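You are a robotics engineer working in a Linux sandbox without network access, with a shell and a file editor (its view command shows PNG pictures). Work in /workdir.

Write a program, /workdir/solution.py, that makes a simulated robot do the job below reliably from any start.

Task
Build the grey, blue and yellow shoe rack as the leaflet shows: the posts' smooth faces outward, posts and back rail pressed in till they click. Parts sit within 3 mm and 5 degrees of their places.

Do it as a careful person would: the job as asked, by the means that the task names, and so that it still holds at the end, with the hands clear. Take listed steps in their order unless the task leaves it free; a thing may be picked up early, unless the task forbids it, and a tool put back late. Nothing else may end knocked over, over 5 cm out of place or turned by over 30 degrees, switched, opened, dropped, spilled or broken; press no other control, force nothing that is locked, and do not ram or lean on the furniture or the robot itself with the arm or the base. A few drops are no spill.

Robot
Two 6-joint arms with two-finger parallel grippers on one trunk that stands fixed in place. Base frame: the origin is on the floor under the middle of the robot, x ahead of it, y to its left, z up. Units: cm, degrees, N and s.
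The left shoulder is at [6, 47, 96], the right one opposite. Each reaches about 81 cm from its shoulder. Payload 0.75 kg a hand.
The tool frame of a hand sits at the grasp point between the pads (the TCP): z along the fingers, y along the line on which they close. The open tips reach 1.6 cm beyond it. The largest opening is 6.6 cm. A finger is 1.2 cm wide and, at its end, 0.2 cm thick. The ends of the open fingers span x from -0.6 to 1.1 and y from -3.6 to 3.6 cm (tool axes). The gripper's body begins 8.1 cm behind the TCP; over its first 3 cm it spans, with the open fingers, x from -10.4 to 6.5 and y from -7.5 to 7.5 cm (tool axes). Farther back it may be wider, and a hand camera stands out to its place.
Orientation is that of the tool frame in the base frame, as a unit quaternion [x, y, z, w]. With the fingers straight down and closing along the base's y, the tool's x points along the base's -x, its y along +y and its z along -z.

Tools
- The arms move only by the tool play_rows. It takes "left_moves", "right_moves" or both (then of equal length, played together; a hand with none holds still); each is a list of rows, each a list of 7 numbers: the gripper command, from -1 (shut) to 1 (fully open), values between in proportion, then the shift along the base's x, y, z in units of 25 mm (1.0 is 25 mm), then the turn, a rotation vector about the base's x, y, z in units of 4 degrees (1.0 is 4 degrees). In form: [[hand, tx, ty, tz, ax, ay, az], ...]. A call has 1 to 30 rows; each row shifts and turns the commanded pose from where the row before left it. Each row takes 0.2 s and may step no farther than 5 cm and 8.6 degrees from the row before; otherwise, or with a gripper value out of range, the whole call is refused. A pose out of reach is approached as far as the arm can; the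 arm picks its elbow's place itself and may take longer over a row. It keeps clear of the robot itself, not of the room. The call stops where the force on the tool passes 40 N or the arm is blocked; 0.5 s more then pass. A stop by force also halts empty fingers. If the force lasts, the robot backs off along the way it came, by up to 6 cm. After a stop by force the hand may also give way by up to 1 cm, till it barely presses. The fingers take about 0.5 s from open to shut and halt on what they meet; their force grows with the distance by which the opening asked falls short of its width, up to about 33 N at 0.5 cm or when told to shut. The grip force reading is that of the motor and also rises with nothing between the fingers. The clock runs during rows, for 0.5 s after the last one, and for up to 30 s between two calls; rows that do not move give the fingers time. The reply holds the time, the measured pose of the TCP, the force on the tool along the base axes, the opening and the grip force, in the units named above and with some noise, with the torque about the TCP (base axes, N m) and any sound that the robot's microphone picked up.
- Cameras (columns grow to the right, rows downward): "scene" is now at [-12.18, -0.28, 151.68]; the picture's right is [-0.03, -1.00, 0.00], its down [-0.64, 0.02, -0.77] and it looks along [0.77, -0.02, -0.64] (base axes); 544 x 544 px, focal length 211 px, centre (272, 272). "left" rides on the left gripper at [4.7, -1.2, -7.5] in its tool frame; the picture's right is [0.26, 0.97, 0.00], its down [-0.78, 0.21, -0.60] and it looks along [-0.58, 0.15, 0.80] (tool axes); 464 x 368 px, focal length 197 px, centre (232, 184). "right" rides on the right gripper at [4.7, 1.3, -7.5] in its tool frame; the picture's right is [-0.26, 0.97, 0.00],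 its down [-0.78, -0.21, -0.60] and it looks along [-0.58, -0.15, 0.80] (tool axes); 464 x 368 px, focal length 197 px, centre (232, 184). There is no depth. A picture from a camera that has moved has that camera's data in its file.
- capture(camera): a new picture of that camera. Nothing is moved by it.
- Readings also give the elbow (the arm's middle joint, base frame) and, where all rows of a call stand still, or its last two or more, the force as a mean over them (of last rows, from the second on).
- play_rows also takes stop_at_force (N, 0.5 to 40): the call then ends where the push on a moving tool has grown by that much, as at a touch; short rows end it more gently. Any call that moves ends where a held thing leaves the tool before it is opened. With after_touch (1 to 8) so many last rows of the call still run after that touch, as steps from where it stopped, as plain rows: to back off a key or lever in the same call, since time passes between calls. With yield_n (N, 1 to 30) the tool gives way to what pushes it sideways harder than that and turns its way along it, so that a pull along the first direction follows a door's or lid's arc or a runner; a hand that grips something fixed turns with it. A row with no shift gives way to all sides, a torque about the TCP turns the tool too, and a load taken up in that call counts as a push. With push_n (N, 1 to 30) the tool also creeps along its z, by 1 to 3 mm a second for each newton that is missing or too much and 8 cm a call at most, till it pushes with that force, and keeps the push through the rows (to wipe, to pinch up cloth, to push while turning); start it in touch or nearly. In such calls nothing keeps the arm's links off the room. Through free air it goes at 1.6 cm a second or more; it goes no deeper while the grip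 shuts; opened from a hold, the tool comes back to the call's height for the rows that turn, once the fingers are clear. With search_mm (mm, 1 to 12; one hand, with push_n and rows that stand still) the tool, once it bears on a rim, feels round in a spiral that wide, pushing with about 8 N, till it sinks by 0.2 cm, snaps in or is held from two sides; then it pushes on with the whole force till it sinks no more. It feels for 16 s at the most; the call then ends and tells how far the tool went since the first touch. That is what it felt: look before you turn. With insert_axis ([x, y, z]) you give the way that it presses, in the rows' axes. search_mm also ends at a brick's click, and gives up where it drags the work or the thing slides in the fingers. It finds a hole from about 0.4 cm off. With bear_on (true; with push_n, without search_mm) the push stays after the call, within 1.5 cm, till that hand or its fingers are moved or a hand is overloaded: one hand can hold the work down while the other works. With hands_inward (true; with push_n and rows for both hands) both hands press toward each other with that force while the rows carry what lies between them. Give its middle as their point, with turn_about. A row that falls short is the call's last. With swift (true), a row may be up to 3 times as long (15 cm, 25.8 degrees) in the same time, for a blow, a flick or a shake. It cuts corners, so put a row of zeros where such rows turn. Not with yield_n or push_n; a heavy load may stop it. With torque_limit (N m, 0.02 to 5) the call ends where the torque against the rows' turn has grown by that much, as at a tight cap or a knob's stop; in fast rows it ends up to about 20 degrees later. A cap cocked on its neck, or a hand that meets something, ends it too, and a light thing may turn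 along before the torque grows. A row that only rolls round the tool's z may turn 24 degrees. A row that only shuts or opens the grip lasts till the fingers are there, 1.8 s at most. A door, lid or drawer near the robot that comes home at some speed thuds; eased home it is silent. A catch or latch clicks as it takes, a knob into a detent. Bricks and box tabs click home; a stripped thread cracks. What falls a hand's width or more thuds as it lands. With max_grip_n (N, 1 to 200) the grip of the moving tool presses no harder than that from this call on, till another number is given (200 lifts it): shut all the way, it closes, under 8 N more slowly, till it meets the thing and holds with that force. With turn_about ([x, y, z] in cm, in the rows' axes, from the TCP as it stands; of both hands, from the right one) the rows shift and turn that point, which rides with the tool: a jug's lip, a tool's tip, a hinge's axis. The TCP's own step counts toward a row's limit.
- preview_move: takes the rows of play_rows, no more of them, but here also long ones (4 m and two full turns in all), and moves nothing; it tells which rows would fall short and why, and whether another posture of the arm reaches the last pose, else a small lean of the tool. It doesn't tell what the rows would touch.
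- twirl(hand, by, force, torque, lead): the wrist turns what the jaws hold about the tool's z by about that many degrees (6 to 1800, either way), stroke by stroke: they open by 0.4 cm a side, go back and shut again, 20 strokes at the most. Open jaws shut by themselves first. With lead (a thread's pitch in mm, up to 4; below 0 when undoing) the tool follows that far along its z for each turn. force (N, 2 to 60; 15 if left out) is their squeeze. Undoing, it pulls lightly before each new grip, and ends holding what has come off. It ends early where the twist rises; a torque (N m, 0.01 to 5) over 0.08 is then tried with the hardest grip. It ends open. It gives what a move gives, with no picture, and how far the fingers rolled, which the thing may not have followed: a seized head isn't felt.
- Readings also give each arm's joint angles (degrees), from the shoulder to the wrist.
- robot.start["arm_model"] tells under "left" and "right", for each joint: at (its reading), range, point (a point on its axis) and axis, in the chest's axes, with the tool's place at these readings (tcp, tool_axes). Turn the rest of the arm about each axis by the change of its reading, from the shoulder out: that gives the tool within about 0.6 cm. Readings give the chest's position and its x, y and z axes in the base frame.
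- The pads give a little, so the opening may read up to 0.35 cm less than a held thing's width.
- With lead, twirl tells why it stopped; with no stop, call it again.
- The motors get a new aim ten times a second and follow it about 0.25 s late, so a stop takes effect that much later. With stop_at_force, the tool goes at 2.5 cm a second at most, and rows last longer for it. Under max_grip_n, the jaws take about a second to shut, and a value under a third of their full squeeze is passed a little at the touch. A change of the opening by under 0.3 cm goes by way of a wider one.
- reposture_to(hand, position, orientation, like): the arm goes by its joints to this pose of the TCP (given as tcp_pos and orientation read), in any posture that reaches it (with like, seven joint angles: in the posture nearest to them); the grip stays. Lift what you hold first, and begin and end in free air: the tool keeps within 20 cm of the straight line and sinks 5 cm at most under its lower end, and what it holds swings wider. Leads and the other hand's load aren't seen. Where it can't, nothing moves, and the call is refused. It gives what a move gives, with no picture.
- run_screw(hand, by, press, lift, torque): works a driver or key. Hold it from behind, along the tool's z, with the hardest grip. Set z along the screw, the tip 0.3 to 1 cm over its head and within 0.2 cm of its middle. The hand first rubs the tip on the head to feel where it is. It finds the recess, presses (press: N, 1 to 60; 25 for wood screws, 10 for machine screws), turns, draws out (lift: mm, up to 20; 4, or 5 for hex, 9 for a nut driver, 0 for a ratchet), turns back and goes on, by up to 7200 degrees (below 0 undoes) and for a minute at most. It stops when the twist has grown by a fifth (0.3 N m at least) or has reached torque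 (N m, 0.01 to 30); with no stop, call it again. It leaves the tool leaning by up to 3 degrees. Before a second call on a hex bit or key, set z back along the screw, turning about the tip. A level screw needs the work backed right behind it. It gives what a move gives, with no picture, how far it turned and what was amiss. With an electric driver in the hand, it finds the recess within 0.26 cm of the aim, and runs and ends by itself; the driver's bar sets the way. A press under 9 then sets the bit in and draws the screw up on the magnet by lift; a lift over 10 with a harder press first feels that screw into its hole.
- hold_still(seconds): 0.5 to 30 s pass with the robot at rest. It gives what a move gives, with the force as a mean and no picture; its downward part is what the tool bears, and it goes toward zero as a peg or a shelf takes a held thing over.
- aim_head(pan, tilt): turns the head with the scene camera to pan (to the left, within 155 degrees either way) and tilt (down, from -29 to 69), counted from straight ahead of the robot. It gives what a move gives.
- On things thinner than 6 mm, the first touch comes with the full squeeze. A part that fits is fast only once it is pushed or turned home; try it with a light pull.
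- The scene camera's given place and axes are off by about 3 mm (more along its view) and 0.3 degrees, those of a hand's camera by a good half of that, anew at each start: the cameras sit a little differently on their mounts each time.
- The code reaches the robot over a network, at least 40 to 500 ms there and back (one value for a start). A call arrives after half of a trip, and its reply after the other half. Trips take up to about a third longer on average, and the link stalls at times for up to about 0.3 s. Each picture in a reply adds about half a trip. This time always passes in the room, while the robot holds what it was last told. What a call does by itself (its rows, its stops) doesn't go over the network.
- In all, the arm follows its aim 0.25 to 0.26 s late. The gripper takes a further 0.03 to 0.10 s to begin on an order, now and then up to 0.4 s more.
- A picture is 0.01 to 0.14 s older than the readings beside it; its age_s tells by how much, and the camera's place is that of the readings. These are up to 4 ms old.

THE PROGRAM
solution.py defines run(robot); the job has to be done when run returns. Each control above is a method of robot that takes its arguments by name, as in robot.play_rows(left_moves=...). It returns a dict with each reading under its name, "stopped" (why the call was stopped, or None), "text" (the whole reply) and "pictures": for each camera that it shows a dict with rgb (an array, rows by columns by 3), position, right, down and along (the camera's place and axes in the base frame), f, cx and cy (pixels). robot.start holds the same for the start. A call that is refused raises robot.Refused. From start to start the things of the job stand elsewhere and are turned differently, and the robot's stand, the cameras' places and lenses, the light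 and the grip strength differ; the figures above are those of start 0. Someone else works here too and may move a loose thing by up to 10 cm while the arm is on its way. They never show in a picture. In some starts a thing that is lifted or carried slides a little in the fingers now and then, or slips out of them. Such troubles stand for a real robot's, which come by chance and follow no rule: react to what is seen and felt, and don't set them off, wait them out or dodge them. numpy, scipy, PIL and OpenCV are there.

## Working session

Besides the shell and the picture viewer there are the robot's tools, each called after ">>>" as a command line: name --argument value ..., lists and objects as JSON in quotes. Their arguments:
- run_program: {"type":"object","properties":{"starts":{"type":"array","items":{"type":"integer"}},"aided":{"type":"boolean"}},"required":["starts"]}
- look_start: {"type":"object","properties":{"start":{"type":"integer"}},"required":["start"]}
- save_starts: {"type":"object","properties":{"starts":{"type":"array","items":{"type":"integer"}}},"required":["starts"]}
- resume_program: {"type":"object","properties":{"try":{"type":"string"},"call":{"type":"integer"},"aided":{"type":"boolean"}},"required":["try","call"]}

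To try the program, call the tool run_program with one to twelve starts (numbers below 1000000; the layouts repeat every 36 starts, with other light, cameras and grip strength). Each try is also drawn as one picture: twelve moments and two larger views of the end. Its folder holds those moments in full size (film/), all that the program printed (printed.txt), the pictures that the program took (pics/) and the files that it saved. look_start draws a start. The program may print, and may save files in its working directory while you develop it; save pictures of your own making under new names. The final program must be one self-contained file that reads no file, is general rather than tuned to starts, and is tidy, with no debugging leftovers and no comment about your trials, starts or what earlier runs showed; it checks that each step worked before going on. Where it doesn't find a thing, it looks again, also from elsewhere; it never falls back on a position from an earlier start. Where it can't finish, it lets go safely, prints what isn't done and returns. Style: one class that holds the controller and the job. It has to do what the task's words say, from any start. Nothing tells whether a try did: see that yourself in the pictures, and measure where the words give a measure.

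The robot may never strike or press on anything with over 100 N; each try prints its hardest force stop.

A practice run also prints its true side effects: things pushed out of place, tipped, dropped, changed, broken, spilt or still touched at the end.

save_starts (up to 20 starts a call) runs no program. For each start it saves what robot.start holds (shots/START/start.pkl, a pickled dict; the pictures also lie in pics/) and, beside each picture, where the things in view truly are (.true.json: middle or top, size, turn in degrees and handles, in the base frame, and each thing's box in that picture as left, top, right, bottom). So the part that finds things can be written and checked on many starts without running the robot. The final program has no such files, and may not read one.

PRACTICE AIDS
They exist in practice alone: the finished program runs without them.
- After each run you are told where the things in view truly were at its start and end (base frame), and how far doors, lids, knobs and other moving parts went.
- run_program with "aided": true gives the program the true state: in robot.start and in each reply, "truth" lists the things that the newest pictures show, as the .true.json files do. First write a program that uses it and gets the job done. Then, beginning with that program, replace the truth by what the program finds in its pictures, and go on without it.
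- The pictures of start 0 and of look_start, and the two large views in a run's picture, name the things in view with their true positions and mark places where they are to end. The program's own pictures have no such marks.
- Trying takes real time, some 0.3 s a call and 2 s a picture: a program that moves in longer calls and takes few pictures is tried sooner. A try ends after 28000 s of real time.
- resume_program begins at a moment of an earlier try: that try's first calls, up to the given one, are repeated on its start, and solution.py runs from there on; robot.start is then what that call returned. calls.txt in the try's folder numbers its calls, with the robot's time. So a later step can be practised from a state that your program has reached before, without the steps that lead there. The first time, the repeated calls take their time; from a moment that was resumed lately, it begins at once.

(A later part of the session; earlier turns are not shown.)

```bash
cd /workdir; cat src/e_core.py
```

```text
# ---------------------------------------------------------------- the job

FRICTION = np.array([0.3, 0.62, 0.37, 0.15, 0.15, 0.25])
PLAY = np.array([0.08, 0.09, 0.12, 0.14, 0.14, 0.14])
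ARM_SPREAD = np.r_[0.7, 0.6, 0.8, 1.7, 1.5, 1.7, PLAY]


def lever(T, middle, pivot):
    """Maps a twist in the axes of T about a point in it to one in the base axes about the pivot."""
    R = T[:3, :3]
    return np.block([[R, np.radians(np.cross(R.T, pivot - apply(T, middle))).T], [np.zeros((3, 3)), R]])


def spread(shift, turn):
    return np.diag(np.r_[np.ones(3) * shift, np.ones(3) * turn] ** 2)


MISFIT = {'side post': spread(0.02, 0.15), 'corner post': spread(0.02, 0.15), 'shelf': spread(0.02, 0.08),
          'rail': spread(0.03, 0.15), 'board': spread(0.1, 0.2)}


class ShoeRackJob:
    """Controller and job. One Kalman filter holds the arms' hidden errors, the cameras' mounts and the parts' poses."""

    def __init__(self, robot):
        self.robot, self.rng = robot, np.random.default_rng(0)
        self.cov, self.nodes, self.things, self.arms, self.eyes = np.zeros((0, 0)), [], {}, {}, {}
        for hand in SIDES:
            self.arms[hand] = self.add_node(hand, None, None, np.diag(ARM_SPREAD ** 2), terms=np.zeros(len(ARM_SPREAD)),
                                            side=np.zeros(6), pressed=False, q=None, grip=1.0, held=None)
        self.take_in(robot.start)
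        for name, picture in robot.start['pictures'].items():
            arm = self.arms.get(name)
            mount = inv(arm.read) @ camera_pose(picture) if arm else camera_pose(picture)
            self.eyes[name] = self.add_node(name + ' eye', arm, mount, spread(0.17, 0.2) if arm else spread(0.3, 0.3), mount=mount,
                                            grey=guess_grey(picture, 0.13 if arm else 0.04), taught=False, lens=lens_of(picture))
        self.board = self.add_thing('board', 'board', 'wood', np.eye(4), None)
        self.base = self.add_thing('grey shelf', 'shelf', 'grey', np.eye(4), self.board)
        for name, T in HOLDERS.items():
            colour, kind = name.rstrip(' 12').split(' ', 1)
            self.add_thing(name, kind, colour, T, self.board)
        # Nothing that is yet to be found stands higher than this.
        self.unseen = TABLE + 28

    # ------------------------------------------------------------ what is where

    def add_node(self, name, parent, T, cov, middle=np.zeros(3), **more):
        node = Rec(name=name, parent=parent, T=T, middle=middle, slot=slice(len(self.cov), len(self.cov) + len(cov)), **more)
        self.cov = block_diag(self.cov, cov) if self.nodes else cov
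        self.nodes.append(node)
        return node

    def add_thing(self, name, kind, colour, T, parent):
        model = KINDS[kind]
        self.things[name] = self.add_node(name, parent, T, spread(0.1, 0.7), model.shape.middle, kind=kind, colour=colour,
                                          shape=model.shape, solid=model.solid, known=False, fitted=False, suspect=False,
                                          misses=0, blame=0.0)
        return self.things[name]

    def pose(self, node):
        return node.T if node.parent is None else self.pose(node.parent) @ node.T

    def holder(self, thing):
        """The hand that holds a thing, if any."""
        return next((hand for hand, arm in self.arms.items() if arm.held is thing), None)

    def rack(self):
        """The grey shelf and all that has been built on it."""
        return [thing for thing in self.things.values() if thing.fitted or thing is self.base]

    def loose_parts(self):
        return [thing for thing in self.things.values() if thing.name in HOLDERS and thing.known and not thing.fitted]

    def centre(self, node):
        return apply(self.pose(node), node.middle)

    def slope(self, node, pivot):
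        """How a node shifts and turns about the pivot as the filter's state changes."""
        H = np.zeros((6, len(self.cov)))
        while node:
            if node.name in self.arms:
                arm = links(node.name, node.q)
                H[:, node.slot] = np.tile(np.vstack([np.radians(np.cross(arm.axes, pivot - arm.places)).T, arm.axes.T]), 2)
            else:
                H[:, node.slot] = lever(self.pose(node), node.middle, pivot)
            node = node.parent
        return H

    def doubt(self, node, against, pivot):
        """Covariance of one node's pose against another's."""
        H = self.slope(node, pivot) - self.slope(against, pivot)
        return H @ self.cov @ H.T

    def nudge(self, change):
        for node in self.nodes:
            step = change[node.slot]
            if node.name in self.arms:
                node.terms = node.terms + step
                self.set_reading(node, node.read)
            else:
                node.T = node.T @ moved(np.eye(4), step[:3], step[3:], node.middle)

    def attach(self, node, parent):
        """Let a thing ride with another from now on, or with none."""
        T, pivot = self.pose(node), self.centre(node)
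        F = np.eye(len(self.cov))
        F[node.slot] = np.linalg.solve(lever(T, node.middle, pivot), self.slope(node, pivot) - self.slope(parent, pivot))
        self.cov = F @ self.cov @ F.T
        node.parent, node.T = parent, inv(self.pose(parent)) @ T if parent else T

    def put(self, node, parent, T, cov):
        """Forget where a thing was: it is now at T against the parent."""
        self.cov[node.slot], self.cov[:, node.slot] = 0, 0
        self.cov[node.slot, node.slot] = cov
        node.parent, node.T = parent, T

    def rest(self, thing, T, cov):
        """A thing is now known to rest at a pose in the base frame, on the board or beside it."""
        self.put(thing, self.board, inv(self.board.T) @ T, cov)
        thing.known, thing.suspect = True, False
        if np.any(np.abs(apply(thing.T, thing.middle)[:2]) > (18, 45)):
            self.attach(thing, None)

    def lose(self, thing, why):
        """Give up on where a thing is; it has to be found anew."""
        if self.holder(thing):
            self.arms[self.holder(thing)].held = None
        self.rest(thing, self.pose(thing), spread(1, 5))
        thing.known = False
        raise Trouble(f'the {thing.name} {why}')

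    def loosen(self, node, cov, axes=None):
        """Allow that a thing has moved; cov is in its own axes or the given ones."""
        turn = np.eye(6) if axes is None else np.kron(np.eye(2), self.pose(node)[:3, :3].T @ axes)
        self.cov[node.slot, node.slot] += turn @ cov @ turn.T

    def set_reading(self, arm, read):
        """Take a new tool pose as read. Its joints are off by fixed zero errors and by play that changes as they move."""
        q = joints_for(arm.name, read) + arm.terms[:6] + arm.terms[6:]
        if arm.q is not None:
            keep, play = np.ones(len(self.cov)), np.arange(arm.slot.stop - 6, arm.slot.stop)
            keep[play] = np.exp(-np.abs(joints_for(arm.name, read) - joints_for(arm.name, arm.read)) / 10)
            self.cov *= np.outer(keep, keep)
            self.cov[play, play] += (1 - keep[play] ** 2) * PLAY ** 2
            arm.terms = arm.terms * keep[arm.slot]
        arm.read, arm.q, arm.T = read, q, links(arm.name, q).T

    def take_in(self, reply):
        self.reply = reply
        for hand, arm in self.arms.items():
            self.set_reading(arm, frame(reply[hand + '_tcp_pos'], Rotation.from_quat(reply[hand + '_orientation']).as_matrix()))
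            arm.width, arm.force = reply[hand + '_width'], np.array(reply[hand + '_ft_force'])

    def arm_solid(self, hand, grow=0.0):
        return whole_arm(hand, self.arms[hand].T, self.arms[hand].width, grow)

    def solids(self, skip=()):
        """Everything known that can be in the way, by name."""
        found = {name: carried(self.pose(thing), thing.solid) for name, thing in self.things.items() if thing.known}
        found.update({hand: self.arm_solid(hand) for hand in SIDES})
        return {name: solid for name, solid in found.items() if name not in skip}

    def keep_out(self):
        """Where the leaflet stands, and the things beyond the board's left end lie."""
        return boxes([(21, 45, 5, 58, -1, 33), (-25, 25, 45, 90, -1, 9)], self.board.T)

    def obstacles(self, skip=()):
        fixed = boxes([(25, 120, -110, 110, 0, self.unseen), (-40, 22, -62, 62, 0, 84), (-40, -4, -18, 18, 84, 165)])
        return joined([fixed, *([self.keep_out()] if self.board.known else []), *self.solids(skip).values()])

    # ------------------------------------------------------------ looking

    def snap(self, camera):
        """A new picture, with the camera's best known pose and what may stand in front of things."""
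        eye, arm = self.eyes[camera], self.arms.get(camera)
        picture = self.robot.capture(camera=camera)['pictures'][camera]
        if arm:
            self.set_reading(arm, camera_pose(picture) @ inv(eye.mount))
        else:
            eye.T, eye.mount = camera_pose(picture) @ inv(eye.mount) @ eye.T, camera_pose(picture)
        view = make_view(picture, eye.grey)
        view.eye, view.T = eye, self.pose(eye)
        if arm:
            view.free = clear_of_fingers(view, eye.T, arm.width)
        self.cast_screens(view)
        return view

    def cast_screens(self, view):
        view.T, view.screens = self.pose(view.eye), self.solids(SIDES)
        view.screens.update({hand: self.arm_solid(hand, 0.15) for hand, arm in self.arms.items() if arm is not view.eye.parent})

    def sight(self, view, things, enough=0.55):
        """Fit things to the newest picture and let the filter learn from those that are found. Gives their sights."""
        self.cast_screens(view)
        sights, sought = ([Rec(view=view, body=thing, T=self.pose(thing), expected=self.pose(thing), pivot=self.centre(thing))
                           for thing in things] for _ in range(2))
        cov = self.sight_cov(sights)
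        refine(sights, cov)
        if search(sought, cov, self.rng):
            refine(sought, cov)
            sights = max(sights, sought, key=lambda trial: sum(s.support * np.sqrt(s.count) for s in trial) * (1.04 if trial is sights else 1))
        found = [s for s in sights if s.count >= 15 and s.support >= enough]
        if found and any(s.count and s.support < enough for s in sights):
            refine(found, self.sight_cov(found), (2, 1.5))
        if found:
            self.learn(found)
        return sights

    def sight_slope(self, sights):
        return np.vstack([self.slope(s.body, s.pivot) - self.slope(s.view.eye, s.pivot) for s in sights])

    def sight_cov(self, sights):
        H = self.sight_slope(sights)
        return H @ self.cov @ H.T + block_diag(*[MISFIT[s.body.kind] for s in sights])

    def learn(self, sights):
        view, total = sights[0].view, np.zeros(len(self.cov))
        info, pull = block_diag(*[s.info for s in sights]), np.concatenate([s.pull for s in sights])
        for _ in range(3):
            back = view.T @ inv(self.pose(view.eye))
            miss = np.concatenate([twist_to(back @ self.pose(s.body), s.T, s.pivot) for s in sights])
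            H = self.sight_slope(sights)
            gain = self.cov @ H.T @ np.linalg.inv(np.eye(len(info)) + info @ self.sight_cov(sights))
            change = gain @ (info @ (miss + H @ total) + pull) - total
            total += change
            self.nudge(change)
        self.cov -= gain @ info @ H @ self.cov
        self.cov = (self.cov + self.cov.T) / 2

    # ------------------------------------------------------------ moving

    def riders(self, hand):
        """Spheres that ride with the tool: the hand and what it holds."""
        arm = self.arms[hand]
        spheres = [hand_spheres(hand, round(arm.width, 1))]
        if arm.held:
            spheres.append(beads(carried(arm.held.T, arm.held.solid), 1.2 if arm.held.kind == 'shelf' else 0.55))
        return np.vstack(spheres)

    def play(self, moves, **options):
        """Play the rows given for each hand. Gives why the arms stopped early, if they did."""
        for first in range(0, max(map(len, moves.values())), 30):
            self.take_in(self.robot.play_rows(**{hand + '_moves': np.array(rows[first:first + 30]).tolist() for hand, rows in moves.items()},
                                              **options))
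            for arm in self.arms.values():
                if arm.held and arm.width < 0.25:
                    self.lose(arm.held, 'has slipped out of the fingers')
                if arm.held and arm.held.known and arm.width < arm.held.width - 1.2:
                    arm.held.known = False
                    raise Trouble(f'the {arm.held.name} has rolled in the fingers')
            if self.reply['stopped']:
                break
        return self.reply['stopped']

    def rows_along(self, hand, path):
        """Rows that go through the postures and then rest, leading each joint by its friction."""
        arm = self.arms[hand]
        aims = [arm.q + FRICTION * arm.side]
        for before, q in zip([arm.q, *path], path):
            arm.side = np.clip(arm.side + np.sign(q - before) * ramp(np.abs(q - before), 0.02, 0.1) * 2, -1, 1)
            aims.append(q + FRICTION * arm.side)
        poses, rows = links(hand, np.array(aims) - arm.terms[:6] - arm.terms[6:]).T, []
        for A, B in zip(poses, poses[1:]):
            shift, turn = gap(A, B)
            count = int(max(norm(shift) / 4.9, norm(turn) / 8.5)) + 1
            rows += [np.r_[arm.grip, shift / 2.5 / count, turn / 4 / count]] * count
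        return rows + [np.r_[arm.grip, np.zeros(6)]] * 2

    def follow(self, hand, path, **options):
        arm = self.arms[hand]
        if arm.pressed and 'push_n' not in options:
            # Pressing down has left the joints on that side of their friction.
            joints = links(hand, arm.q)
            arm.side = np.clip(arm.side - np.cross(joints.axes, arm.T[:3, 3] - joints.places)[:, 2] / 8, -1, 1)
        arm.pressed = 'push_n' in options
        return self.play({hand: self.rows_along(hand, path)}, **options)

    def paced(self, hand, postures, step):
        """Postures along a fine path, a row apart, starting and ending gently."""
        poses = links(hand, postures).T
        turns = np.degrees(Rotation.from_matrix(poses[1:, :3, :3] @ np.swapaxes(poses[:-1, :3, :3], 1, 2)).magnitude())
        cost = np.max([norm(np.diff(poses[:, :3, 3], axis=0)), turns / 2, np.abs(np.diff(postures, axis=0)).max(1) / 3], 0)
        gone = np.r_[0, np.cumsum(cost + 1e-9)]
        count = int(np.ceil(gone[-1] / step)) + (2 if gone[-1] > 2.5 else 0)
        speed = np.minimum(np.minimum(np.arange(count) + 1, count - np.arange(count)) / 3, 1)
        return np.column_stack([np.interp(gone[-1] * np.cumsum(speed) / speed.sum(), gone, column) for column in postures.T])

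    def travel(self, hand, T, skip=()):
        """Go to a pose by a clear way."""
        arm, goal = self.arms[hand], joints_for(hand, T)
        solid, spheres = self.obstacles([hand, arm.held and arm.held.name, *skip]), self.riders(hand)
        stops = route(hand, arm.q, goal, lambda q: room_for(hand, q, spheres, solid, 2.6), self.rng) if slack(goal) > -6 else None
        if stops is None:
            raise Trouble(f'no way for the {hand} arm')
        if self.follow(hand, np.vstack([self.paced(hand, strides(a, b, 1.5), 4.0) for a, b in zip(stops, stops[1:])])):
            raise Trouble(f'the {hand} arm was stopped: {self.reply["stopped"]}')

    def slide(self, hand, T, step=1.5, **options):
        """Go to a pose in a straight line, but not so far that the wrist would straighten and flip."""
        arm = self.arms[hand]
        shift, turn = gap(arm.T, T)
        count = int(max(norm(shift), norm(turn) / 2) / step) + 1
        path = [joints_for(hand, between(arm.T, T, (k + 1) / count)) for k in range(count)]
        return self.follow(hand, list(takewhile(lambda q: q[4] > min(7, arm.q[4]), path)), **options)

    def settle(self, hand, T, within=0.12, tries=3, point=np.zeros(3)):
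        """Close in on a pose till a point of the tool is within so many cm of its place."""
        for _ in range(tries):
            now = self.arms[hand].T
            if norm(apply(now, point) - apply(T, point)) < within and norm(gap(now, T)[1]) < 5 * within:
                break
            self.slide(hand, T)

    def set_grip(self, hand, width, **options):
        arm = self.arms[hand]
        arm.grip = float(np.clip(width / 3.3 - 1, -1, 1))
        self.play({hand: [np.r_[arm.grip, np.zeros(6)]] * 2}, **options)
```

```bash
cd /workdir; cat src/f_plan.py src/g_hands.py
```

```text
    # ------------------------------------------------------------ choosing grips and places

    def tool_costs(self, hand, thing, poses, tools, widths, give=0.0):
        """What each tool pose against a part costs if that rests at the first pose and is held at the others; inf where
        it won't do. The margins are less by give."""
        tools = np.array(poses) @ tools[:, None]
        q = joints_for(hand, np.concatenate([tools, *[backed(tools[:, :1], back) for back in (1.2, 2.6, BACK)]], 1))
        loose, cost = slack(q).min(1) + 4 * give, np.full(len(tools), np.inf)
        solid = self.obstacles([thing.name, *SIDES])
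        for width in np.unique(widths[loose > 1]):
            some = np.flatnonzero((loose > 1) & (widths == width))
            spheres = closing_spheres(hand, width)
            # The fingertips may come close to things; the rest of the hand needs more room.
            depth = -spheres[:, 2]
            spheres = spheres + np.outer(0.25 * ramp(depth, -1, 1) + (0.55 + give / 2) * ramp(depth, 2, 8) - give, (0, 0, 0, 1))
            room = room_for(hand, q[some].reshape(-1, 6), spheres, solid, 1.5).reshape(len(some), -1).min(1)
            cost[some] = np.where(room > 0.05, 0.8 * (1 - ramp(room, 0, 1.2)) + 1.2 * (1 - ramp(loose[some], 1, 14)), np.inf)
        return cost

    def pick_costs(self, hand, thing, daring, T):
        """For each grip, what it costs to take a part that rests at T with it, and the best tool pose for that."""
        grips, picks = grips_of(thing.kind), picks_of(thing.kind, daring > 0)
        # The fingertips may touch what the part lies on.
        poses = [frame(0.4 * EZ) @ T, frame(3 * EZ) @ T]
        each = picks.cost + self.tool_costs(hand, thing, poses, picks.T, picks.width, 0.35 * max(daring - 1, 0))
        cost, tools = np.full(len(grips.width), np.inf), grips.T.copy()
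        for k in np.argsort(-each):
            cost[picks.grip[k]], tools[picks.grip[k]] = each[k], picks.T[k]
        return grips.hold + cost + thing.blame, tools

    def can_pick(self, thing, daring, T):
        return any(np.isfinite(self.pick_costs(hand, thing, daring, T)[0]).any() for hand in SIDES)

    def meeting(self, thing, tools, widths):
        """A pose in the air at which both hands can hold a part, by the given tool poses against it."""
        count, board = 1500, self.board.T[:3, 3]
        ways = {hand: tool[:3, 2] for hand, tool in tools.items()}
        across = unit(ways['right'] - ways['left'])
        onward = unit(np.cross(across, np.cross(ways['right'] + ways['left'] + 1e-3, across)))
        turns = spin(1, self.rng.uniform(-180, 180, count) * (1 if ways['left'] @ ways['right'] < -0.6 else 0.35) + 40)
        turns = Rotation.from_rotvec(self.rng.normal(size=(count, 3)) * 18, degrees=True).as_matrix() @ turns
        places = self.rng.uniform((board[0] - 10, -12, 86), (board[0] + 12, 12, 124), (count, 3))
        poses = frame(places, turns @ np.array([onward, across, np.cross(onward, across)])) @ frame(-thing.middle)
        q = {hand: joints_for(hand, np.stack([poses @ tool, backed(poses @ tool, BACK)], 1)) for hand, tool in tools.items()}
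        loose = np.minimum(slack(q['left']), slack(q['right'])).min(1)
        score = np.minimum(loose, 22) - 0.25 * places[:, 2] - 0.3 * np.abs(places[:, 0] - board[0])
        if thing.kind == 'shelf':
            score -= 25 * (1 - np.abs(poses[:, 2, 2]))
        best = np.flatnonzero(loose > 6)
        best = best[np.argsort(-score[best])[:200]]
        solid, part = self.obstacles([thing.name, *SIDES]), beads(thing.solid, 1.2)
        for some in (best[:30], best[30:]):
            if len(some):
                room = [room_for(hand, q[hand][some, k], hand_spheres(hand, opening_for(widths[hand])), solid) for hand in SIDES for k in (0, 1)]
                clear = np.min([*room, clearance(apply(poses[some], part[:, :3]), part[:, 3], solid)], 0) > 3
                if clear.any():
                    return poses[some[clear.argmax()]]
        return None

    def chain_of_grips(self, thing, goals, daring):
        """The cheapest chain of grips, from hand to hand, that brings a part to one of the goals (each a list of poses)."""
        grips, hands = grips_of(thing.kind), list(SIDES)
        n, press = len(grips.width), grips.press + thing.blame
        cost = np.zeros((2 * n + 2, 2 * n + 2))
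        source, sink, tools = 2 * n, 2 * n + 1, np.concatenate([grips.T, grips.T])
        passing = lambda room: np.where(room > 0.6, 3 + grips.hold + 1.5 * (1 - ramp(room, 0.6, 2)), 0)
        cost[:n, n:source] = cost[n:source, :n] = passing(grips.apart)
        first = tools.copy()
        for k, hand in enumerate(hands):
            own, others = slice(k * n, k * n + n), slice(n - k * n, 2 * n - k * n)
            if self.arms[hand].held is thing:
                held = k * n + thing.grip
                tools[held] = first[held] = inv(thing.T)
                cost[source, held], cost[held, others] = 1, passing(room_beside(grips, tools[held], grips.width[thing.grip]))
            elif not self.holder(thing):
                cost[source, own], first[own] = self.pick_costs(hand, thing, daring, self.pose(thing))
            placing = [press + self.tool_costs(hand, thing, goal, tools[own], grips.width) for goal in goals]
            cost[own, sink] = 1 + (np.min(placing, 0) if goals else 0)
            if self.arms[hand].held is thing and goals:
                cost[held, sink] = 1 + press[thing.grip] + self.goal_costs(thing, goals).min()
        cost[~np.isfinite(cost)] = 0
        cost[source] += cost[source] > 0
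        meetings = {}
        for _ in range(40):
            lengths, before = dijkstra(cost, indices=source, return_predecessors=True)
            if not np.isfinite(lengths[sink]):
                break
            chain = [before[sink]]
            while before[chain[0]] != source:
                chain.insert(0, before[chain[0]])
            for a, b in zip(chain, chain[1:]):
                if (a, b) not in meetings:
                    meetings[a, b] = self.meeting(thing, {hands[k // n]: tools[k] for k in (a, b)}, {hands[k // n]: grips.width[k % n] for k in (a, b)})
                if meetings[a, b] is None:
                    cost[a, b] = cost[b, a] = 0
                    break
            else:
                poses = [self.pose(thing)] + [meetings[pair] for pair in zip(chain, chain[1:])]
                steps = [Rec(hand=hands[k // n], grip=k % n, tool=(first if k == chain[0] else tools)[k], T=T) for k, T in zip(chain, poses)]
                return Rec(cost=lengths[sink] + 3 * daring, steps=steps)
        return None

    def plan_grips(self, thing, goals, most=3):
        """A chain of grips, with as little daring in the pick as will do; None if there is none."""
        for daring in range(1 if self.holder(thing) else most + 1):
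            plan = self.chain_of_grips(thing, goals, daring)
            if plan:
                return plan
        return None

    def goal_costs(self, part, goals):
        """What each goal costs with the grip in which a part is held."""
        tool, width = inv(part.T)[None], grips_of(part.kind).width[[part.grip]]
        return np.concatenate([self.tool_costs(self.holder(part), part, goal, tool, width, 0.4) for goal in goals])

    def viewpoint(self, hand, points, skip, near, avoid=None, keep_off=(), steep=0.55):
        """A clear tool pose from which the hand's camera sees the points well."""
        count, arm, at = 5000, self.arms[hand], points.mean(0)
        if not arm.held and arm.grip < 1:
            self.set_grip(hand, 6.6)
        way = unit(self.rng.normal(size=(count, 3)) * (1, 1, 0.7) + unit(at - shoulder(hand)) * (1, 1, 0) - 2 * steep ** 2 * EZ)
        down = unit(np.cross(way, np.cross(self.rng.normal(size=(count, 3)) - 0.7 * EZ, way)))
        R = np.stack([down, np.cross(way, down), way], -1) @ spin(1, self.rng.uniform(6, 30, count))
        distance = near + 28 * self.rng.uniform(size=count) ** 2.5
        eyes = at - way * distance[:, None]
        tools = frame(eyes - R @ self.eyes[hand].T[:3, 3], R)
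        q = joints_for(hand, tools)
        score = -distance / near - norm(q - arm.q) / 400 - 6 * steep * np.maximum(np.abs(way[:, 2] + steep) - 0.15, 0)
        if avoid is not None:
            score -= 3 * (way @ avoid) ** 2
        best, eye = np.flatnonzero(slack(q) > 5), self.eyes[hand]
        uv = pixels(eye.lens, apply(inv(tools[best] @ eye.T), points))
        score[best] += 3 * np.mean(lookup(clear_of_fingers(eye.lens, eye.T, arm.width), uv) * inside(eye.lens, uv, 12), -1)
        best = best[np.argsort(-score[best])]
        solid = joined([self.obstacles([hand, arm.held and arm.held.name]), *keep_off])
        screens, choice = joined(self.solids([hand, *skip]).values()), None
        for first in range(0, len(best), 60):
            if choice and choice[0] > score[best[first]] - 0.3:
                break
            some = best[first:first + 60]
            for k in some[room_for(hand, q[some], self.riders(hand), solid) > 2.8][:20]:
                merit = score[k] - 3 * shadowed(eyes[k], points, screens).mean()
                if choice is None or merit > choice[0]:
                    choice = merit, tools[k]
        if choice is None:
            raise Trouble(f'no viewpoint for the {hand} camera')
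        return choice[1]

    # ------------------------------------------------------------ taking and passing

    def landmarks(self, view, but):
        """The few resting things that show best."""
        ranked = []
        for thing in self.things.values():
            if thing.known and thing not in but and not self.holder(thing) and thing.kind != 'board':
                points = apply(self.pose(thing), thing.shape.V[::max(len(thing.shape.V) // 25, 1)])
                size = {'shelf': 4, 'rail': 1.5}.get(thing.kind, 1) / norm(self.centre(thing) - view.T[:3, 3])
                ranked.append((size * in_sight(view, points, [thing.name]).mean(), thing))
        return [thing for merit, thing in sorted(ranked, key=lambda pair: -pair[0])[:3] if merit > 0.005]

    def take_bearings(self, view, marks):
        """Fix the camera's pose by landmarks. If none is where it was, they may have slid, or the board with them."""
        sights = self.sight(view, marks) if marks else []
        if sum(s.count for s in sights) > 60 and all(s.support < 0.5 or s.count < 30 for s in sights):
            self.log('bearings', *[s.body.name for s in sights])
            self.unsettle(self.board, 3)
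            for mark in marks:
                self.unsettle(mark, 0.7)
            sights = self.sight(view, [*marks, self.board])
        for s in sights:
            s.body.suspect |= bool(s.count > 60 and s.support < 0.3)

    def look(self, camera, *things):
        """Take a picture and find things in it, one after the other. Gives a list of sights for each: its own and,
        for a part of the rack, those of other parts that were fitted with it."""
        view, rack = self.snap(camera), self.rack()
        apart = [*things, *(rack if set(things) & set(rack) else [])]
        self.take_bearings(view, self.landmarks(view, apart))
        mates = self.landmarks(view, [*things, *self.loose_parts()])
        return [self.sight(view, [thing, *(mates if thing in rack else [])]) for thing in things]

    def confirm(self, camera, *things):
        """Look at things. Of one that isn't as expected allow that it has moved; if that doesn't help, it is lost."""
        for amount in (2.5, 5, 0):
            odd = [sights[0].body for sights in self.look(camera, *things) if sum(s.count for s in sights) >= 30
                   and sum(s.count * (s.support - 0.55 + 0.12 * sights[0].body.misses + 0.05 * (len(sights) > 1)) for s in sights) < 0]
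            if not odd:
                return
            if amount:
                self.unsettle(odd[0], amount)
        thing = odd[0]
        thing.misses += 1
        if self.holder(thing):
            thing.known = False
            raise Trouble(f'the {thing.name} has shifted in the fingers')
        self.lose(self.base if thing.fitted else thing, 'has been moved')

    def watch(self, hand, things, points, keep_off=()):
        """Look at things from a new side, with a hand that sees the points and keeps off some solids."""
        before = unit(points.mean(0) - self.pose(self.eyes[hand])[:3, 3])
        for avoid in (before, None, None):
            try:
                self.travel(hand, self.viewpoint(hand, points, [thing.name for thing in things], 17, avoid, keep_off))
                break
            except Trouble:
                if not all(thing.known for thing in things):
                    raise
        self.confirm(hand, *things)

    def unsettle(self, thing, amount):
        """Allow that a thing has slid and swung: in the fingers, with the rack on the board, or where it lies."""
        if self.holder(thing):
            T = thing.parent.T
            turn = np.linalg.solve(lever(self.pose(thing), thing.middle, T[:3, 3]), lever(T, np.zeros(3), T[:3, 3]))
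            self.loosen(thing, amount ** 2 * turn @ spread((0.12, 0.05, 0.12), (1.5, 3.0, 2.0)) @ turn.T)
            if thing.kind == 'side post' and thing.width < 1.3:
                self.flatten(thing)
        elif thing in self.rack():
            self.loosen(self.base, amount ** 2 * spread((0.5, 0.5, 0), (0, 0, 1.5)))
        elif thing is self.board:
            self.loosen(thing, amount ** 2 * spread((0.25, 0.25, 0), (0, 0, 0.3)))
        else:
            self.loosen(thing, amount ** 2 * spread((0.25, 0.25, 0.08), 2), np.eye(3))

    def flatten(self, post):
        """Tell the filter that a flat post has no twist between the pads; pictures show its twist poorly."""
        k = post.slot.stop - 1
        gain = self.cov[k] / (self.cov[k, k] + 0.25 ** 2)
        self.nudge(gain * np.degrees(np.arctan(post.T[1, 1] / post.T[1, 0])))
        self.cov -= np.outer(gain, self.cov[k])

    def park(self, hand):
        home = frame((26, -40 * SIDES[hand], 116), np.diag([-1.0, 1, -1]))
        if norm(gap(self.arms[hand].T, home)[0]) > 3:
            self.travel(hand, home)

    def reach_for(self, thing, step):
        """Bring an open hand before its grip on a part and look. Tells whether the part is still as the step took it to be."""
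        self.set_grip(step.hand, opening_for(grips_of(thing.kind).width[step.grip]))
        before = self.pose(thing) @ step.tool
        self.travel(step.hand, backed(before, BACK))
        self.confirm(step.hand, thing)
        shift, turn = gap(before, self.pose(thing) @ step.tool)
        return norm(shift) < 1 and norm(turn) < 8

    def blame(self, thing, grip, weight):
        """Make a grip that has failed, either way up, less likely to be chosen again."""
        tools = grips_of(thing.kind).T
        thing.blame = thing.blame + 2.5 * weight * np.all(np.isclose(tools[:, :3, 2:], tools[grip, :3, 2:]), (1, 2))

    def take(self, thing, step):
        """Close the hand on a part that lies, stands or is held by the other hand."""
        hand, arm, giver, grips = step.hand, self.arms[step.hand], self.holder(thing), grips_of(thing.kind)
        aim, tool, width = self.pose(thing) @ step.tool, grips.T[step.grip], grips.width[step.grip]
        self.settle(hand, backed(aim, BACK - 0.5), 0.2, 2)
        stopped = self.slide(hand, aim, stop_at_force=15)
        if not stopped:
            self.settle(hand, aim, tries=2 if gap(arm.T, aim)[0] @ aim[:3, 2] < 0.3 else 1)
        if gap(arm.T, aim)[0] @ aim[:3, 2] < 0.8:
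            self.set_grip(hand, 0)
        if arm.grip > -1 or arm.width < 0.25 or abs(arm.width - width) > 0.75:
            self.let_go(hand, width)
            self.unsettle(thing, 3)
            self.unsettle(self.board, 2)
            self.blame(thing, step.grip, 1)
            raise Trouble(f'the {hand} hand has missed the {thing.name}')
        held = inv(arm.T) @ self.pose(thing)
        if not giver:
            self.unsettle(self.board, 0.3)
            for neighbour in self.loose_parts():
                if neighbour is not thing and self.overlap(thing, neighbour, [0], 0.6):
                    self.unsettle(neighbour, 3)
                    neighbour.suspect = True
        # The pads centre the part and lay it flat between them; along them it stays as it was.
        shift, turn = gap(np.eye(4), held @ tool)
        self.put(thing, arm, frame(shift * (1, 0, 1), rot(turn * (0, 1, 0))) @ inv(tool), np.zeros((6, 6)))
        arm.held, thing.grip, thing.width = thing, step.grip, arm.width
        self.unsettle(thing, 1 + norm(turn * (1, 0, 1)) / 25)
        if giver:
            self.let_go(giver)

    def let_go(self, hand, width=0.0):
        """Open the hand and draw it back, as far as the arm can."""
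        arm = self.arms[hand]
        arm.held = None
        if arm.grip == -1:
            self.set_grip(hand, opening_for(max(arm.width, width)))
        ways = [moved(backed(arm.T, back), rise * EZ) for back, rise in ((BACK, 0), (3, 0), (2, 0), (1, 1))]
        self.slide(hand, next((T for T in ways if slack(joints_for(hand, T)) > -2), ways[-1]))

    def lift(self, hand, height):
        T = moved(self.arms[hand].T, height * EZ)
        self.slide(hand, T, 1.0)
        self.settle(hand, T, 0.8, 2)

    def overlap(self, thing, neighbour, rises, margin=0.0):
        """How much of a thing would come within a margin of another, if it were raised by these heights."""
        spheres = beads(carried(self.pose(thing), thing.solid))
        points = spheres[:, None, :3] + np.outer(rises, EZ)
        return np.sum(clearance(points, spheres[:, 3:], carried(self.pose(neighbour), neighbour.solid)) < margin)

    def lying_on(self, thing):
        """The loose parts that would be lifted along with a resting one."""
        rises = (1, 2, 3)
        return [part for part in self.loose_parts() if part is not thing and not self.holder(part) and not self.holder(thing)
                and self.overlap(thing, part, rises, -0.1) > 2 * self.overlap(part, thing, rises, -0.1) + 2]

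    def fetch(self, thing, goals):
        """Get a part into the hand, and the grip, that can take it to one of the goals."""
        for part in self.lying_on(thing):
            if self.can_pick(part, 3, self.pose(part)):
                self.set_aside(part)
        for turn in range(9):
            plan, holder = self.plan_grips(thing, goals), self.holder(thing)
            if not plan and (holder or self.can_pick(thing, 3, self.pose(thing))):
                raise Trouble(f'no grip takes the {thing.name} to its place')
            if not plan:
                self.coax(thing)
            elif not holder:
                step = plan.steps[0]
                self.park(other(step.hand))
                if self.reach_for(thing, step) or turn >= 3:
                    self.take(thing, step)
                    self.lift(step.hand, 6.5 if thing.kind == 'shelf' else 3.5)
                    self.look(step.hand, thing)
                else:
                    self.unsettle(thing, 2)
                    self.watch(step.hand, [thing], apply(self.pose(thing), thing.shape.V[::9]))
            elif len(plan.steps) > 1:
                step = plan.steps[1]
                self.park(step.hand)
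                self.travel(holder, step.T @ inv(thing.T))
                self.reach_for(thing, step)
                self.take(thing, step)
            else:
                return holder
        raise Trouble(f'the {thing.name} does not come to sit right in the hand')
```

```bash
cd /workdir; cat src/h_fit.py src/i_survey.py
```

```text
    # ------------------------------------------------------------ fitting parts

    def watch_held(self, part, below, points, final):
        """With the free hand look at a held part and the shelf below it; keep off its way to the final pose."""
        arm = part.parent
        self.watch(other(arm.name), [below, part], points, [whole_arm(arm.name, final @ inv(part.T), arm.width)])

    def push(self, hand, T, force, step):
        """Go toward a pose while pressing down. Tells whether a click was heard."""
        self.slide(hand, T, step, push_n=force, insert_axis=[0, 0, -1])
        return 'snap' in (self.reply.get('heard') or '')

    def draw_in(self, part, place, entry):
        """Draw a leaning part over the shelf till a peg drops in, then right it and press. Tells whether it clicked."""
        arm, way, hole = part.parent, place[:3, :3] @ entry.way, apply(place, entry.tip + PEG * EZ)
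        tip = lambda: apply(self.pose(part), entry.tip)
        landing = min(tip()[2], hole[2] + 0.1)
        for _ in range(5):
            rest = (hole + 0.8 * way - tip()) * (1, 1, 0)
            if self.push(arm.name, moved(arm.T, rest * min(1, 0.5 / norm(rest))), 3, 0.1):
                return True
            self.log('  stroke', place[:3, :3].T @ (tip() - hole))
            if tip()[2] < landing - 0.3 or rest @ way < 0.35:
                break
        if tip()[2] > landing - 0.15:
            return False
        # If it doesn't click where the hand has got to, the part has swung in the fingers, and the hand goes back over the holes.
        for force, back in ((3, 0), (4, 1)):
            pivot = np.r_[tip()[:2], hole[2]]
            if self.push(arm.name, moved(arm.T, 0.05 * way + back * (hole - pivot), gap(self.pose(part), place)[1], pivot), force, 0.35 - 0.2 * back):
                return True
            if self.push(arm.name, arm.T, 2 * force, 1):
                return True
            self.log('  upright', place[:3, :3].T @ (tip() - hole))
            if not hole[2] - PEG - 0.3 < tip()[2] < hole[2] - 0.5:
                break
        return False

    def check_reach(self, part, poses):
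        """Make sure that the hand can still give a part the poses, as it now sits in the fingers."""
        if slack(joints_for(self.holder(part), np.array(poses) @ inv(part.T))).min() < -2.5:
            self.blame(part, part.grip, 1)
            raise Trouble(f'the {part.name} does not reach its place in this grip')

    def press_in(self, part, below, site, entry):
        """Land a held part, leaning, just short of its holes and draw it in; try again till it clicks."""
        arm = part.parent
        hand, eye, bias = arm.name, other(arm.name), np.zeros(3)
        place = lambda: self.pose(below) @ site
        aim = lambda height: frame(-bias) @ place() @ leant(entry, height) @ inv(part.T)
        watch = lambda: self.watch_held(part, below, apply(place(), KINDS[part.kind].telling), place())
        self.park(eye)
        self.travel(hand, aim(2.0))
        self.unsettle(part, 0.7)
        watch()
        for attempt in range(6):
            self.check_reach(part, [place(), place() @ leant(entry, 0)])
            self.slide(hand, aim(0.9))
            if attempt % 3 == 0:
                watch()
            else:
                self.confirm(eye, below, part)
            self.settle(hand, aim(0.4), 0.15, 2, apply(part.T, entry.tip))
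            self.slide(hand, aim(-0.15), 0.2)
            miss = (apply(self.pose(part), entry.tip) - apply(place() @ leant(entry, 0), entry.tip)) * (1, 1, 0)
            self.log('landed', attempt, place()[:3, :3].T @ miss)
            bias = bias + 0.5 * miss
            if norm(miss) < 0.35:
                if self.draw_in(part, place(), entry):
                    return
                self.unsettle(below, 0.8)
                self.slide(hand, moved(arm.T, (place()[2, 3] + 0.9 - apply(self.pose(part), entry.tip)[2]) * EZ), 0.5)
                self.unsettle(part, 0.7)
                self.confirm(eye, below, part)
        self.blame(part, part.grip, 2)
        raise Trouble(f'the {part.name} does not go in')

    def goals_at(self, part, place):
        """The poses that a hand must be able to give a part, for each way of fitting it at a place."""
        if part.kind == 'shelf':
            return [[place, frame(3 * EZ) @ place]]
        return [[place, place @ leant(entry, 0.5)] for entry in KINDS[part.kind].entries]

    def placing_cost(self, part, place):
        """What the best grip for fitting a part at a place costs."""
        grips = grips_of(part.kind)
        return min((grips.press + self.tool_costs(hand, part, goal, grips.T, grips.width)).min()
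                   for hand in SIDES for goal in self.goals_at(part, place))

    def bring_in_reach(self, part, below, site):
        """Slide the rack a little, if no good grip could fit a part at a site where it stands."""
        if self.placing_cost(part, self.pose(below) @ site) < 5:
            return
        kept, now, costs = self.base.T, self.pose(self.base), {}
        spheres, around = beads(self.base.solid), joined(self.solids([*SIDES, *(thing.name for thing in self.rack())]).values())
        for x, y in product((-3, -1.5, 0, 1.5, 3), repeat=2):
            self.base.T = inv(self.board.T) @ moved(now, (x, y, 0))
            room = clearance(apply(self.pose(self.base), spheres[:, :3])[None] + 0.5 * EZ, spheres[:, 3], around)[0]
            if (x or y) and room > 0.1 and self.base.T[0, 3] > -5.5:
                costs[x, y, 0] = self.placing_cost(part, self.pose(below) @ site) + 0.2 * np.hypot(x, y)
        self.base.T = kept
        shifts = [np.array(shift) for shift in sorted(costs, key=costs.get) if costs[shift] < 6]
        if shifts:
            self.drag(self.base, apply(self.pose(below), [(0, 0, 0), (0, 4, 0), (4, 0, 0), (-4, 0, 0)]), shifts, 8)

    def clear_rack(self):
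        """With empty hands, look again at loose parts that may have been moved, and take off the rack any that lie on it."""
        for part in self.loose_parts():
            if not any(arm.held for arm in self.arms.values()):
                hand = min(SIDES, key=lambda hand: norm(shoulder(hand) - self.centre(part)))
                if part.suspect:
                    part.suspect = False
                    self.park(other(hand))
                    self.watch(hand, [part], apply(self.pose(part), part.shape.V[::9]))
                if self.overlap(part, self.top_shelf(), (-0.5, -1.5)) > 2:
                    self.set_aside(part)

    def mount(self, parts, sites, below):
        """Click one of some like parts in at one of the free sites of a shelf: whichever is in hand, or easiest."""
        self.clear_rack()
        parts = [part for part in parts if self.holder(part)] or [part for part in parts if not part.fitted]
        parts = [part for part in parts if not self.lying_on(part)] or parts
        sites = [site for site in sites if not any(thing.parent is below and norm(gap(thing.T, site)[0]) < 2 for thing in self.rack())]
        for most in (0, 3):
            choices = [(self.plan_grips(part, self.goals_at(part, self.pose(below) @ site), most=most), part, site) for part in parts for site in sites]
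            choices = [choice for choice in choices if choice[0]]
            if choices:
                break
        _, part, site = min(choices, key=lambda choice: choice[0].cost, default=(None, parts[0], sites[0]))
        self.bring_in_reach(part, below, site)
        goals = self.goals_at(part, self.pose(below) @ site)
        hand = self.fetch(part, goals)
        self.press_in(part, below, site, KINDS[part.kind].entries[self.goal_costs(part, goals).argmin()])
        self.put(part, below, site, spread((0.05, 0.05, 0.02), (0.1, 0.1, 0.2 if part.kind == 'rail' else 1)))
        part.fitted = True
        self.let_go(hand)
        self.unsettle(below, 1)
        self.confirm(other(hand), below)

    def lay_shelf(self, shelf, below):
        """Rest a shelf on the posts' tabs and circle it about till it drops over them. Where it stays up, it goes first next time."""
        place = lambda x, y, z: self.pose(below) @ frame((x, y, POST + THICK + z))
        tabs = np.array([(11.4, 11.9, 0), (-11.4, 11.9, 0), (12.1, -5.5, 0), (-12.1, -5.5, 0)])
        misfit = lambda: apply(inv(place(0, 0, 0)) @ self.pose(shelf), tabs) - tabs
        seated = lambda: np.all(np.abs(misfit()) < (0.5, 0.5, 0.45))
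        self.clear_rack()
        self.bring_in_reach(shelf, below, frame((0, 0, POST + THICK)))
        hand = self.fetch(shelf, self.goals_at(shelf, place(0, 0, 0)))
        eye, lean = other(hand), np.zeros(3)
        aim = lambda x, y, z, share=1: place(x, y, z + 0.2 * share * norm(lean)) @ frame(rotation=rot(share * lean)) @ inv(shelf.T)
        watch = lambda: self.watch_held(shelf, below, apply(place(0, 0, -1), tabs), place(0, 0, 0))
        self.park(eye)
        self.travel(hand, aim(0, 0, 4))
        self.unsettle(shelf, 1)
        watch()
        for attempt in range(6):
            self.check_reach(shelf, [place(0, 0, 0), place(0, 0, 1.3)])
            self.settle(hand, aim(0, 0, 2.3), 0.15, 2, shelf.T[:3, 3])
            self.unsettle(shelf, 0.3)
            watch()
            self.settle(hand, aim(0, 0, 1.8), 0.15, 2, shelf.T[:3, 3])
            self.slide(hand, aim(0, 0, 1.2), 0.2)
            steps = np.linspace(0, np.pi, 28)[1:]
            for shares in ([np.ones(27), np.linspace(1, 0, 27)] if lean.any() else [np.zeros(27)]):
                spiral = [aim(r * np.cos(6 * a), r * np.sin(6 * a), 0, share) for a, r, share in zip(steps, 0.55 * np.sqrt(np.abs(np.sin(steps))), shares)]
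                rise = self.arms[hand].T[2, 3] - aim(0, 0, 0, shares[0])[2, 3]
                self.follow(hand, joints_for(hand, frame(min(rise, 1.2) * EZ) @ spiral), push_n=2, insert_axis=[0, 0, -1])
            self.unsettle(shelf, 0.6)
            self.unsettle(below, 0.4)
            self.confirm(eye, below, shelf)
            self.log('spiral', lean, misfit()[:, 2], (inv(place(0, 0, 0)) @ self.pose(shelf))[:2, 3])
            if seated():
                break
            high = tabs[misfit()[:, 2].argmax()] + (0, (0, -12, 12)[attempt % 3], 0)
            lean = 2.2 * np.cross(EZ, unit(high)) * (misfit()[:, 2].min() < 0.8)
            self.lift(hand, 2.6 - misfit()[:, 2].min())
        else:
            raise Trouble(f'the {shelf.name} does not drop over the tabs')
        self.attach(shelf, below)
        self.let_go(hand)
        self.loosen(shelf, spread(0.2, 0.7))
        self.unsettle(below, 0.5)
        self.look(eye, below, shelf)
        self.log('released', misfit()[:, 2], (inv(place(0, 0, 0)) @ self.pose(shelf))[:2, 3])
        if not seated():
            raise Trouble(f'the {shelf.name} has not stayed in its place')
        self.put(shelf, below, frame((0, 0, POST + THICK)), spread((0.08, 0.08, 0.03), (0.1, 0.1, 0.3)))
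        shelf.fitted = True

    # ------------------------------------------------------------ the first look round

    def fit(self, views, thing, T, cov):
        """Fit a thing to several pictures at once, near a pose. Gives the pose, and how well it explains them."""
        pivot = apply(T, thing.middle)
        sights = [Rec(view=view, body=thing, T=T, expected=T, pivot=pivot) for view in views]
        levers = [lever(frame(view.T[:3, 3]), np.zeros(3), pivot) for view in views]
        own = [H @ view.doubt @ H.T + spread(0.08, 0.15) for H, view in zip(levers, views)]
        cov = np.kron(np.ones((len(views), len(views))), cov) + block_diag(*own)
        search(sights, cov, self.rng)
        refine(sights, cov)
        counts = np.array([s.count for s in sights])
        total = max(counts.sum(), 20)
        return Rec(T=sights[counts.argmax()].T, support=counts @ [s.support for s in sights] / total, sights=sights,
                   painted=sum(s.painted for s in sights) / total, holes=sum(s.holes for s in sights))

    def anchor(self, view):
        """Tie the newest picture to the board, so that it can be used later on."""
        self.cast_screens(view)
        view.on_board, view.doubt = inv(self.board.T) @ view.T, self.doubt(view.eye, self.board, view.T[:3, 3])
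        return view

    def renew(self, views):
        """Bring earlier pictures in line with what is known now."""
        for view in views:
            view.T = self.board.T @ view.on_board
            view.screens.update(self.solids(SIDES))

    def learn_grey(self, view, T):
        """Take the camera's idea of grey from the top of the grey shelf at pose T."""
        points = apply(T, [(x, y, 0) for x in range(-7, 8) for y in range(-7, 8)])
        points = points[in_sight(view, points, ['grey shelf'])]
        if len(points) > 40:
            view.eye.grey = np.median(lookup(view.rgb, pixels(view, apply(inv(view.T), points))), 0).astype(np.float32)
            view.eye.taught = True
            paint(view, view.eye.grey)

    def find_board(self, view):
        """The board is found by the two shelves that stand at its ends."""
        blue, yellow = (biggest_patch(view, colour, TABLE + 14, (20, -80), (85, 80)) for colour in ('blue', 'yellow'))
        yaw = np.degrees(np.arctan2(yellow[0] - blue[0], blue[1] - yellow[1]))
        middle = upright(*(blue + yellow)[:2] / 2, TABLE + 0.9, yaw) @ frame((4, 0, 0))
        self.put(self.board, None, middle, spread((2.5, 2.5, 0.05), (0.05, 0.05, 3)))
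        standing = [self.board, self.things['blue shelf'], self.things['yellow shelf']]
        if min(s.support for s in self.sight(view, standing)) < 0.55:
            raise Trouble('the board is not to be seen')
        for thing in standing:
            thing.known = True

    def find_base(self, view):
        """Find the grey shelf, or the rack by its top shelf, on the board in a picture of the head."""
        shelf, centre, bare = self.top_shelf(), self.board.T[:2, 3], not self.base.fitted
        last, on_base = self.pose(shelf), inv(self.pose(self.base)) @ self.pose(shelf)
        middle = biggest_patch(self.anchor(view), shelf.colour, self.board.T[2, 3] + THICK + on_base[2, 3], centre - (19, 22), centre + (19, 22))
        if bare:
            self.learn_grey(view, frame(middle))
        view.screens = {name: solid for name, solid in view.screens.items() if self.things.get(name) not in self.rack()}
        poses = [upright(*middle, yaw) for yaw in (range(0, 180, 15) if bare else yaw_of(last) + np.arange(-30, 31, 15))]
        cov = spread((1.5, 1.5, 0.03), (0.03, 0.03, 7))
        best = max((self.fit([view], shelf, T, cov) for T in poses + [last] * (not bare)), key=lambda fit: fit.support)
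        self.log('base', '%.2f' % best.support)
        if best.support < (0.55 if bare else 0.45):
            raise Trouble(f'the {shelf.name} is not to be seen')
        self.rest(self.base, best.T @ inv(on_base), spread((0.4, 0.4, 0.05), (0.05, 0.05, 1.5)))
        if bare:
            self.orient_base([view])

    def orient_base(self, views):
        """Tell the grey shelf's back from its other sides by the holes."""
        self.renew(views)
        T, cov = self.pose(self.base), spread((0.3, 0.3, 0.05), (0.05, 0.05, 1))
        fits = [self.fit(views, self.base, T @ upright(0, 0, 0, yaw), cov) for yaw in (0, 90, 180, 270)]
        self.log('orient', *['%.2f/%.2f' % (fit.support, fit.holes[0] / max(fit.holes[1], 1)) for fit in fits])
        best = max(fits, key=lambda fit: fit.support + fit.holes[0] / max(fit.holes[1], 1))
        if best is not fits[0]:
            self.rest(self.base, best.T, cov)

    def view_of(self, hand, spot, near=26.0, steep=0.8):
        """A hand's picture of the table round a spot, from a new side, with the camera's pose fixed by known things."""
        points = spot + np.array([(x, y, 0) for x in (-10, 0, 10) for y in (-10, 0, 10)]) * (near / 26) ** 2
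        before = unit(spot - self.pose(self.eyes[hand])[:3, 3])
        self.travel(hand, self.viewpoint(hand, points, ['grey shelf', 'board'], near, 0.7 * before, steep=steep))
        view = self.snap(hand)
        if not view.eye.taught:
            self.learn_grey(view, self.pose(self.base))
        self.sight(view, self.landmarks(view, []) + [self.board])
        return self.anchor(view)

    def overview(self):
        """Move the arms out of the head's view and find the board and the grey shelf."""
        for hand, arm in self.arms.items():
            self.slide(hand, moved(arm.T, max(111 - arm.T[2, 3], 1) * EZ), 3)
        for hand in SIDES:
            self.park(hand)
        for pan, tilt in ((0, 50), (12, 42), (-12, 58)):
            self.take_in(self.robot.aim_head(pan=pan, tilt=tilt))
            try:
                view = self.snap('scene')
                self.find_board(view)
                self.find_base(view)
                return view
            except Trouble as trouble:
                last = trouble
        raise last

    def survey(self):
        """Find every part: in its holder, or wherever it lies."""
        views = [self.overview()]
        self.unseen = TABLE + 17
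        spots = {'left': ((-4, 4), (-4, 22), (-4, -10)), 'right': ((-4, -4), (-6, -26), (-6, -26), (18, -25), (0, -54))}
        for hand in SIDES:
            views += [self.view_of(hand, apply(self.board.T, (x, y, 2))) for x, y in spots[hand]]
            self.park(hand)
        self.orient_base(views)
        missing = lambda: [thing for thing in self.things.values() if not thing.known]
        for thing in missing() + missing():
            if not thing.known:
                self.renew(views)
                T = self.pose(thing)
                fit = self.fit(self.clearest(views, thing, T, 4), thing, T, spread(0.15, 1))
                thing.known = fit.support > 0.55
                self.log('holder', thing.name, '%.2f' % fit.support)
        for thing in sorted(missing(), key=lambda thing: thing.colour == 'grey'):
            self.find(thing, views)
        self.unseen = TABLE
        return views
```

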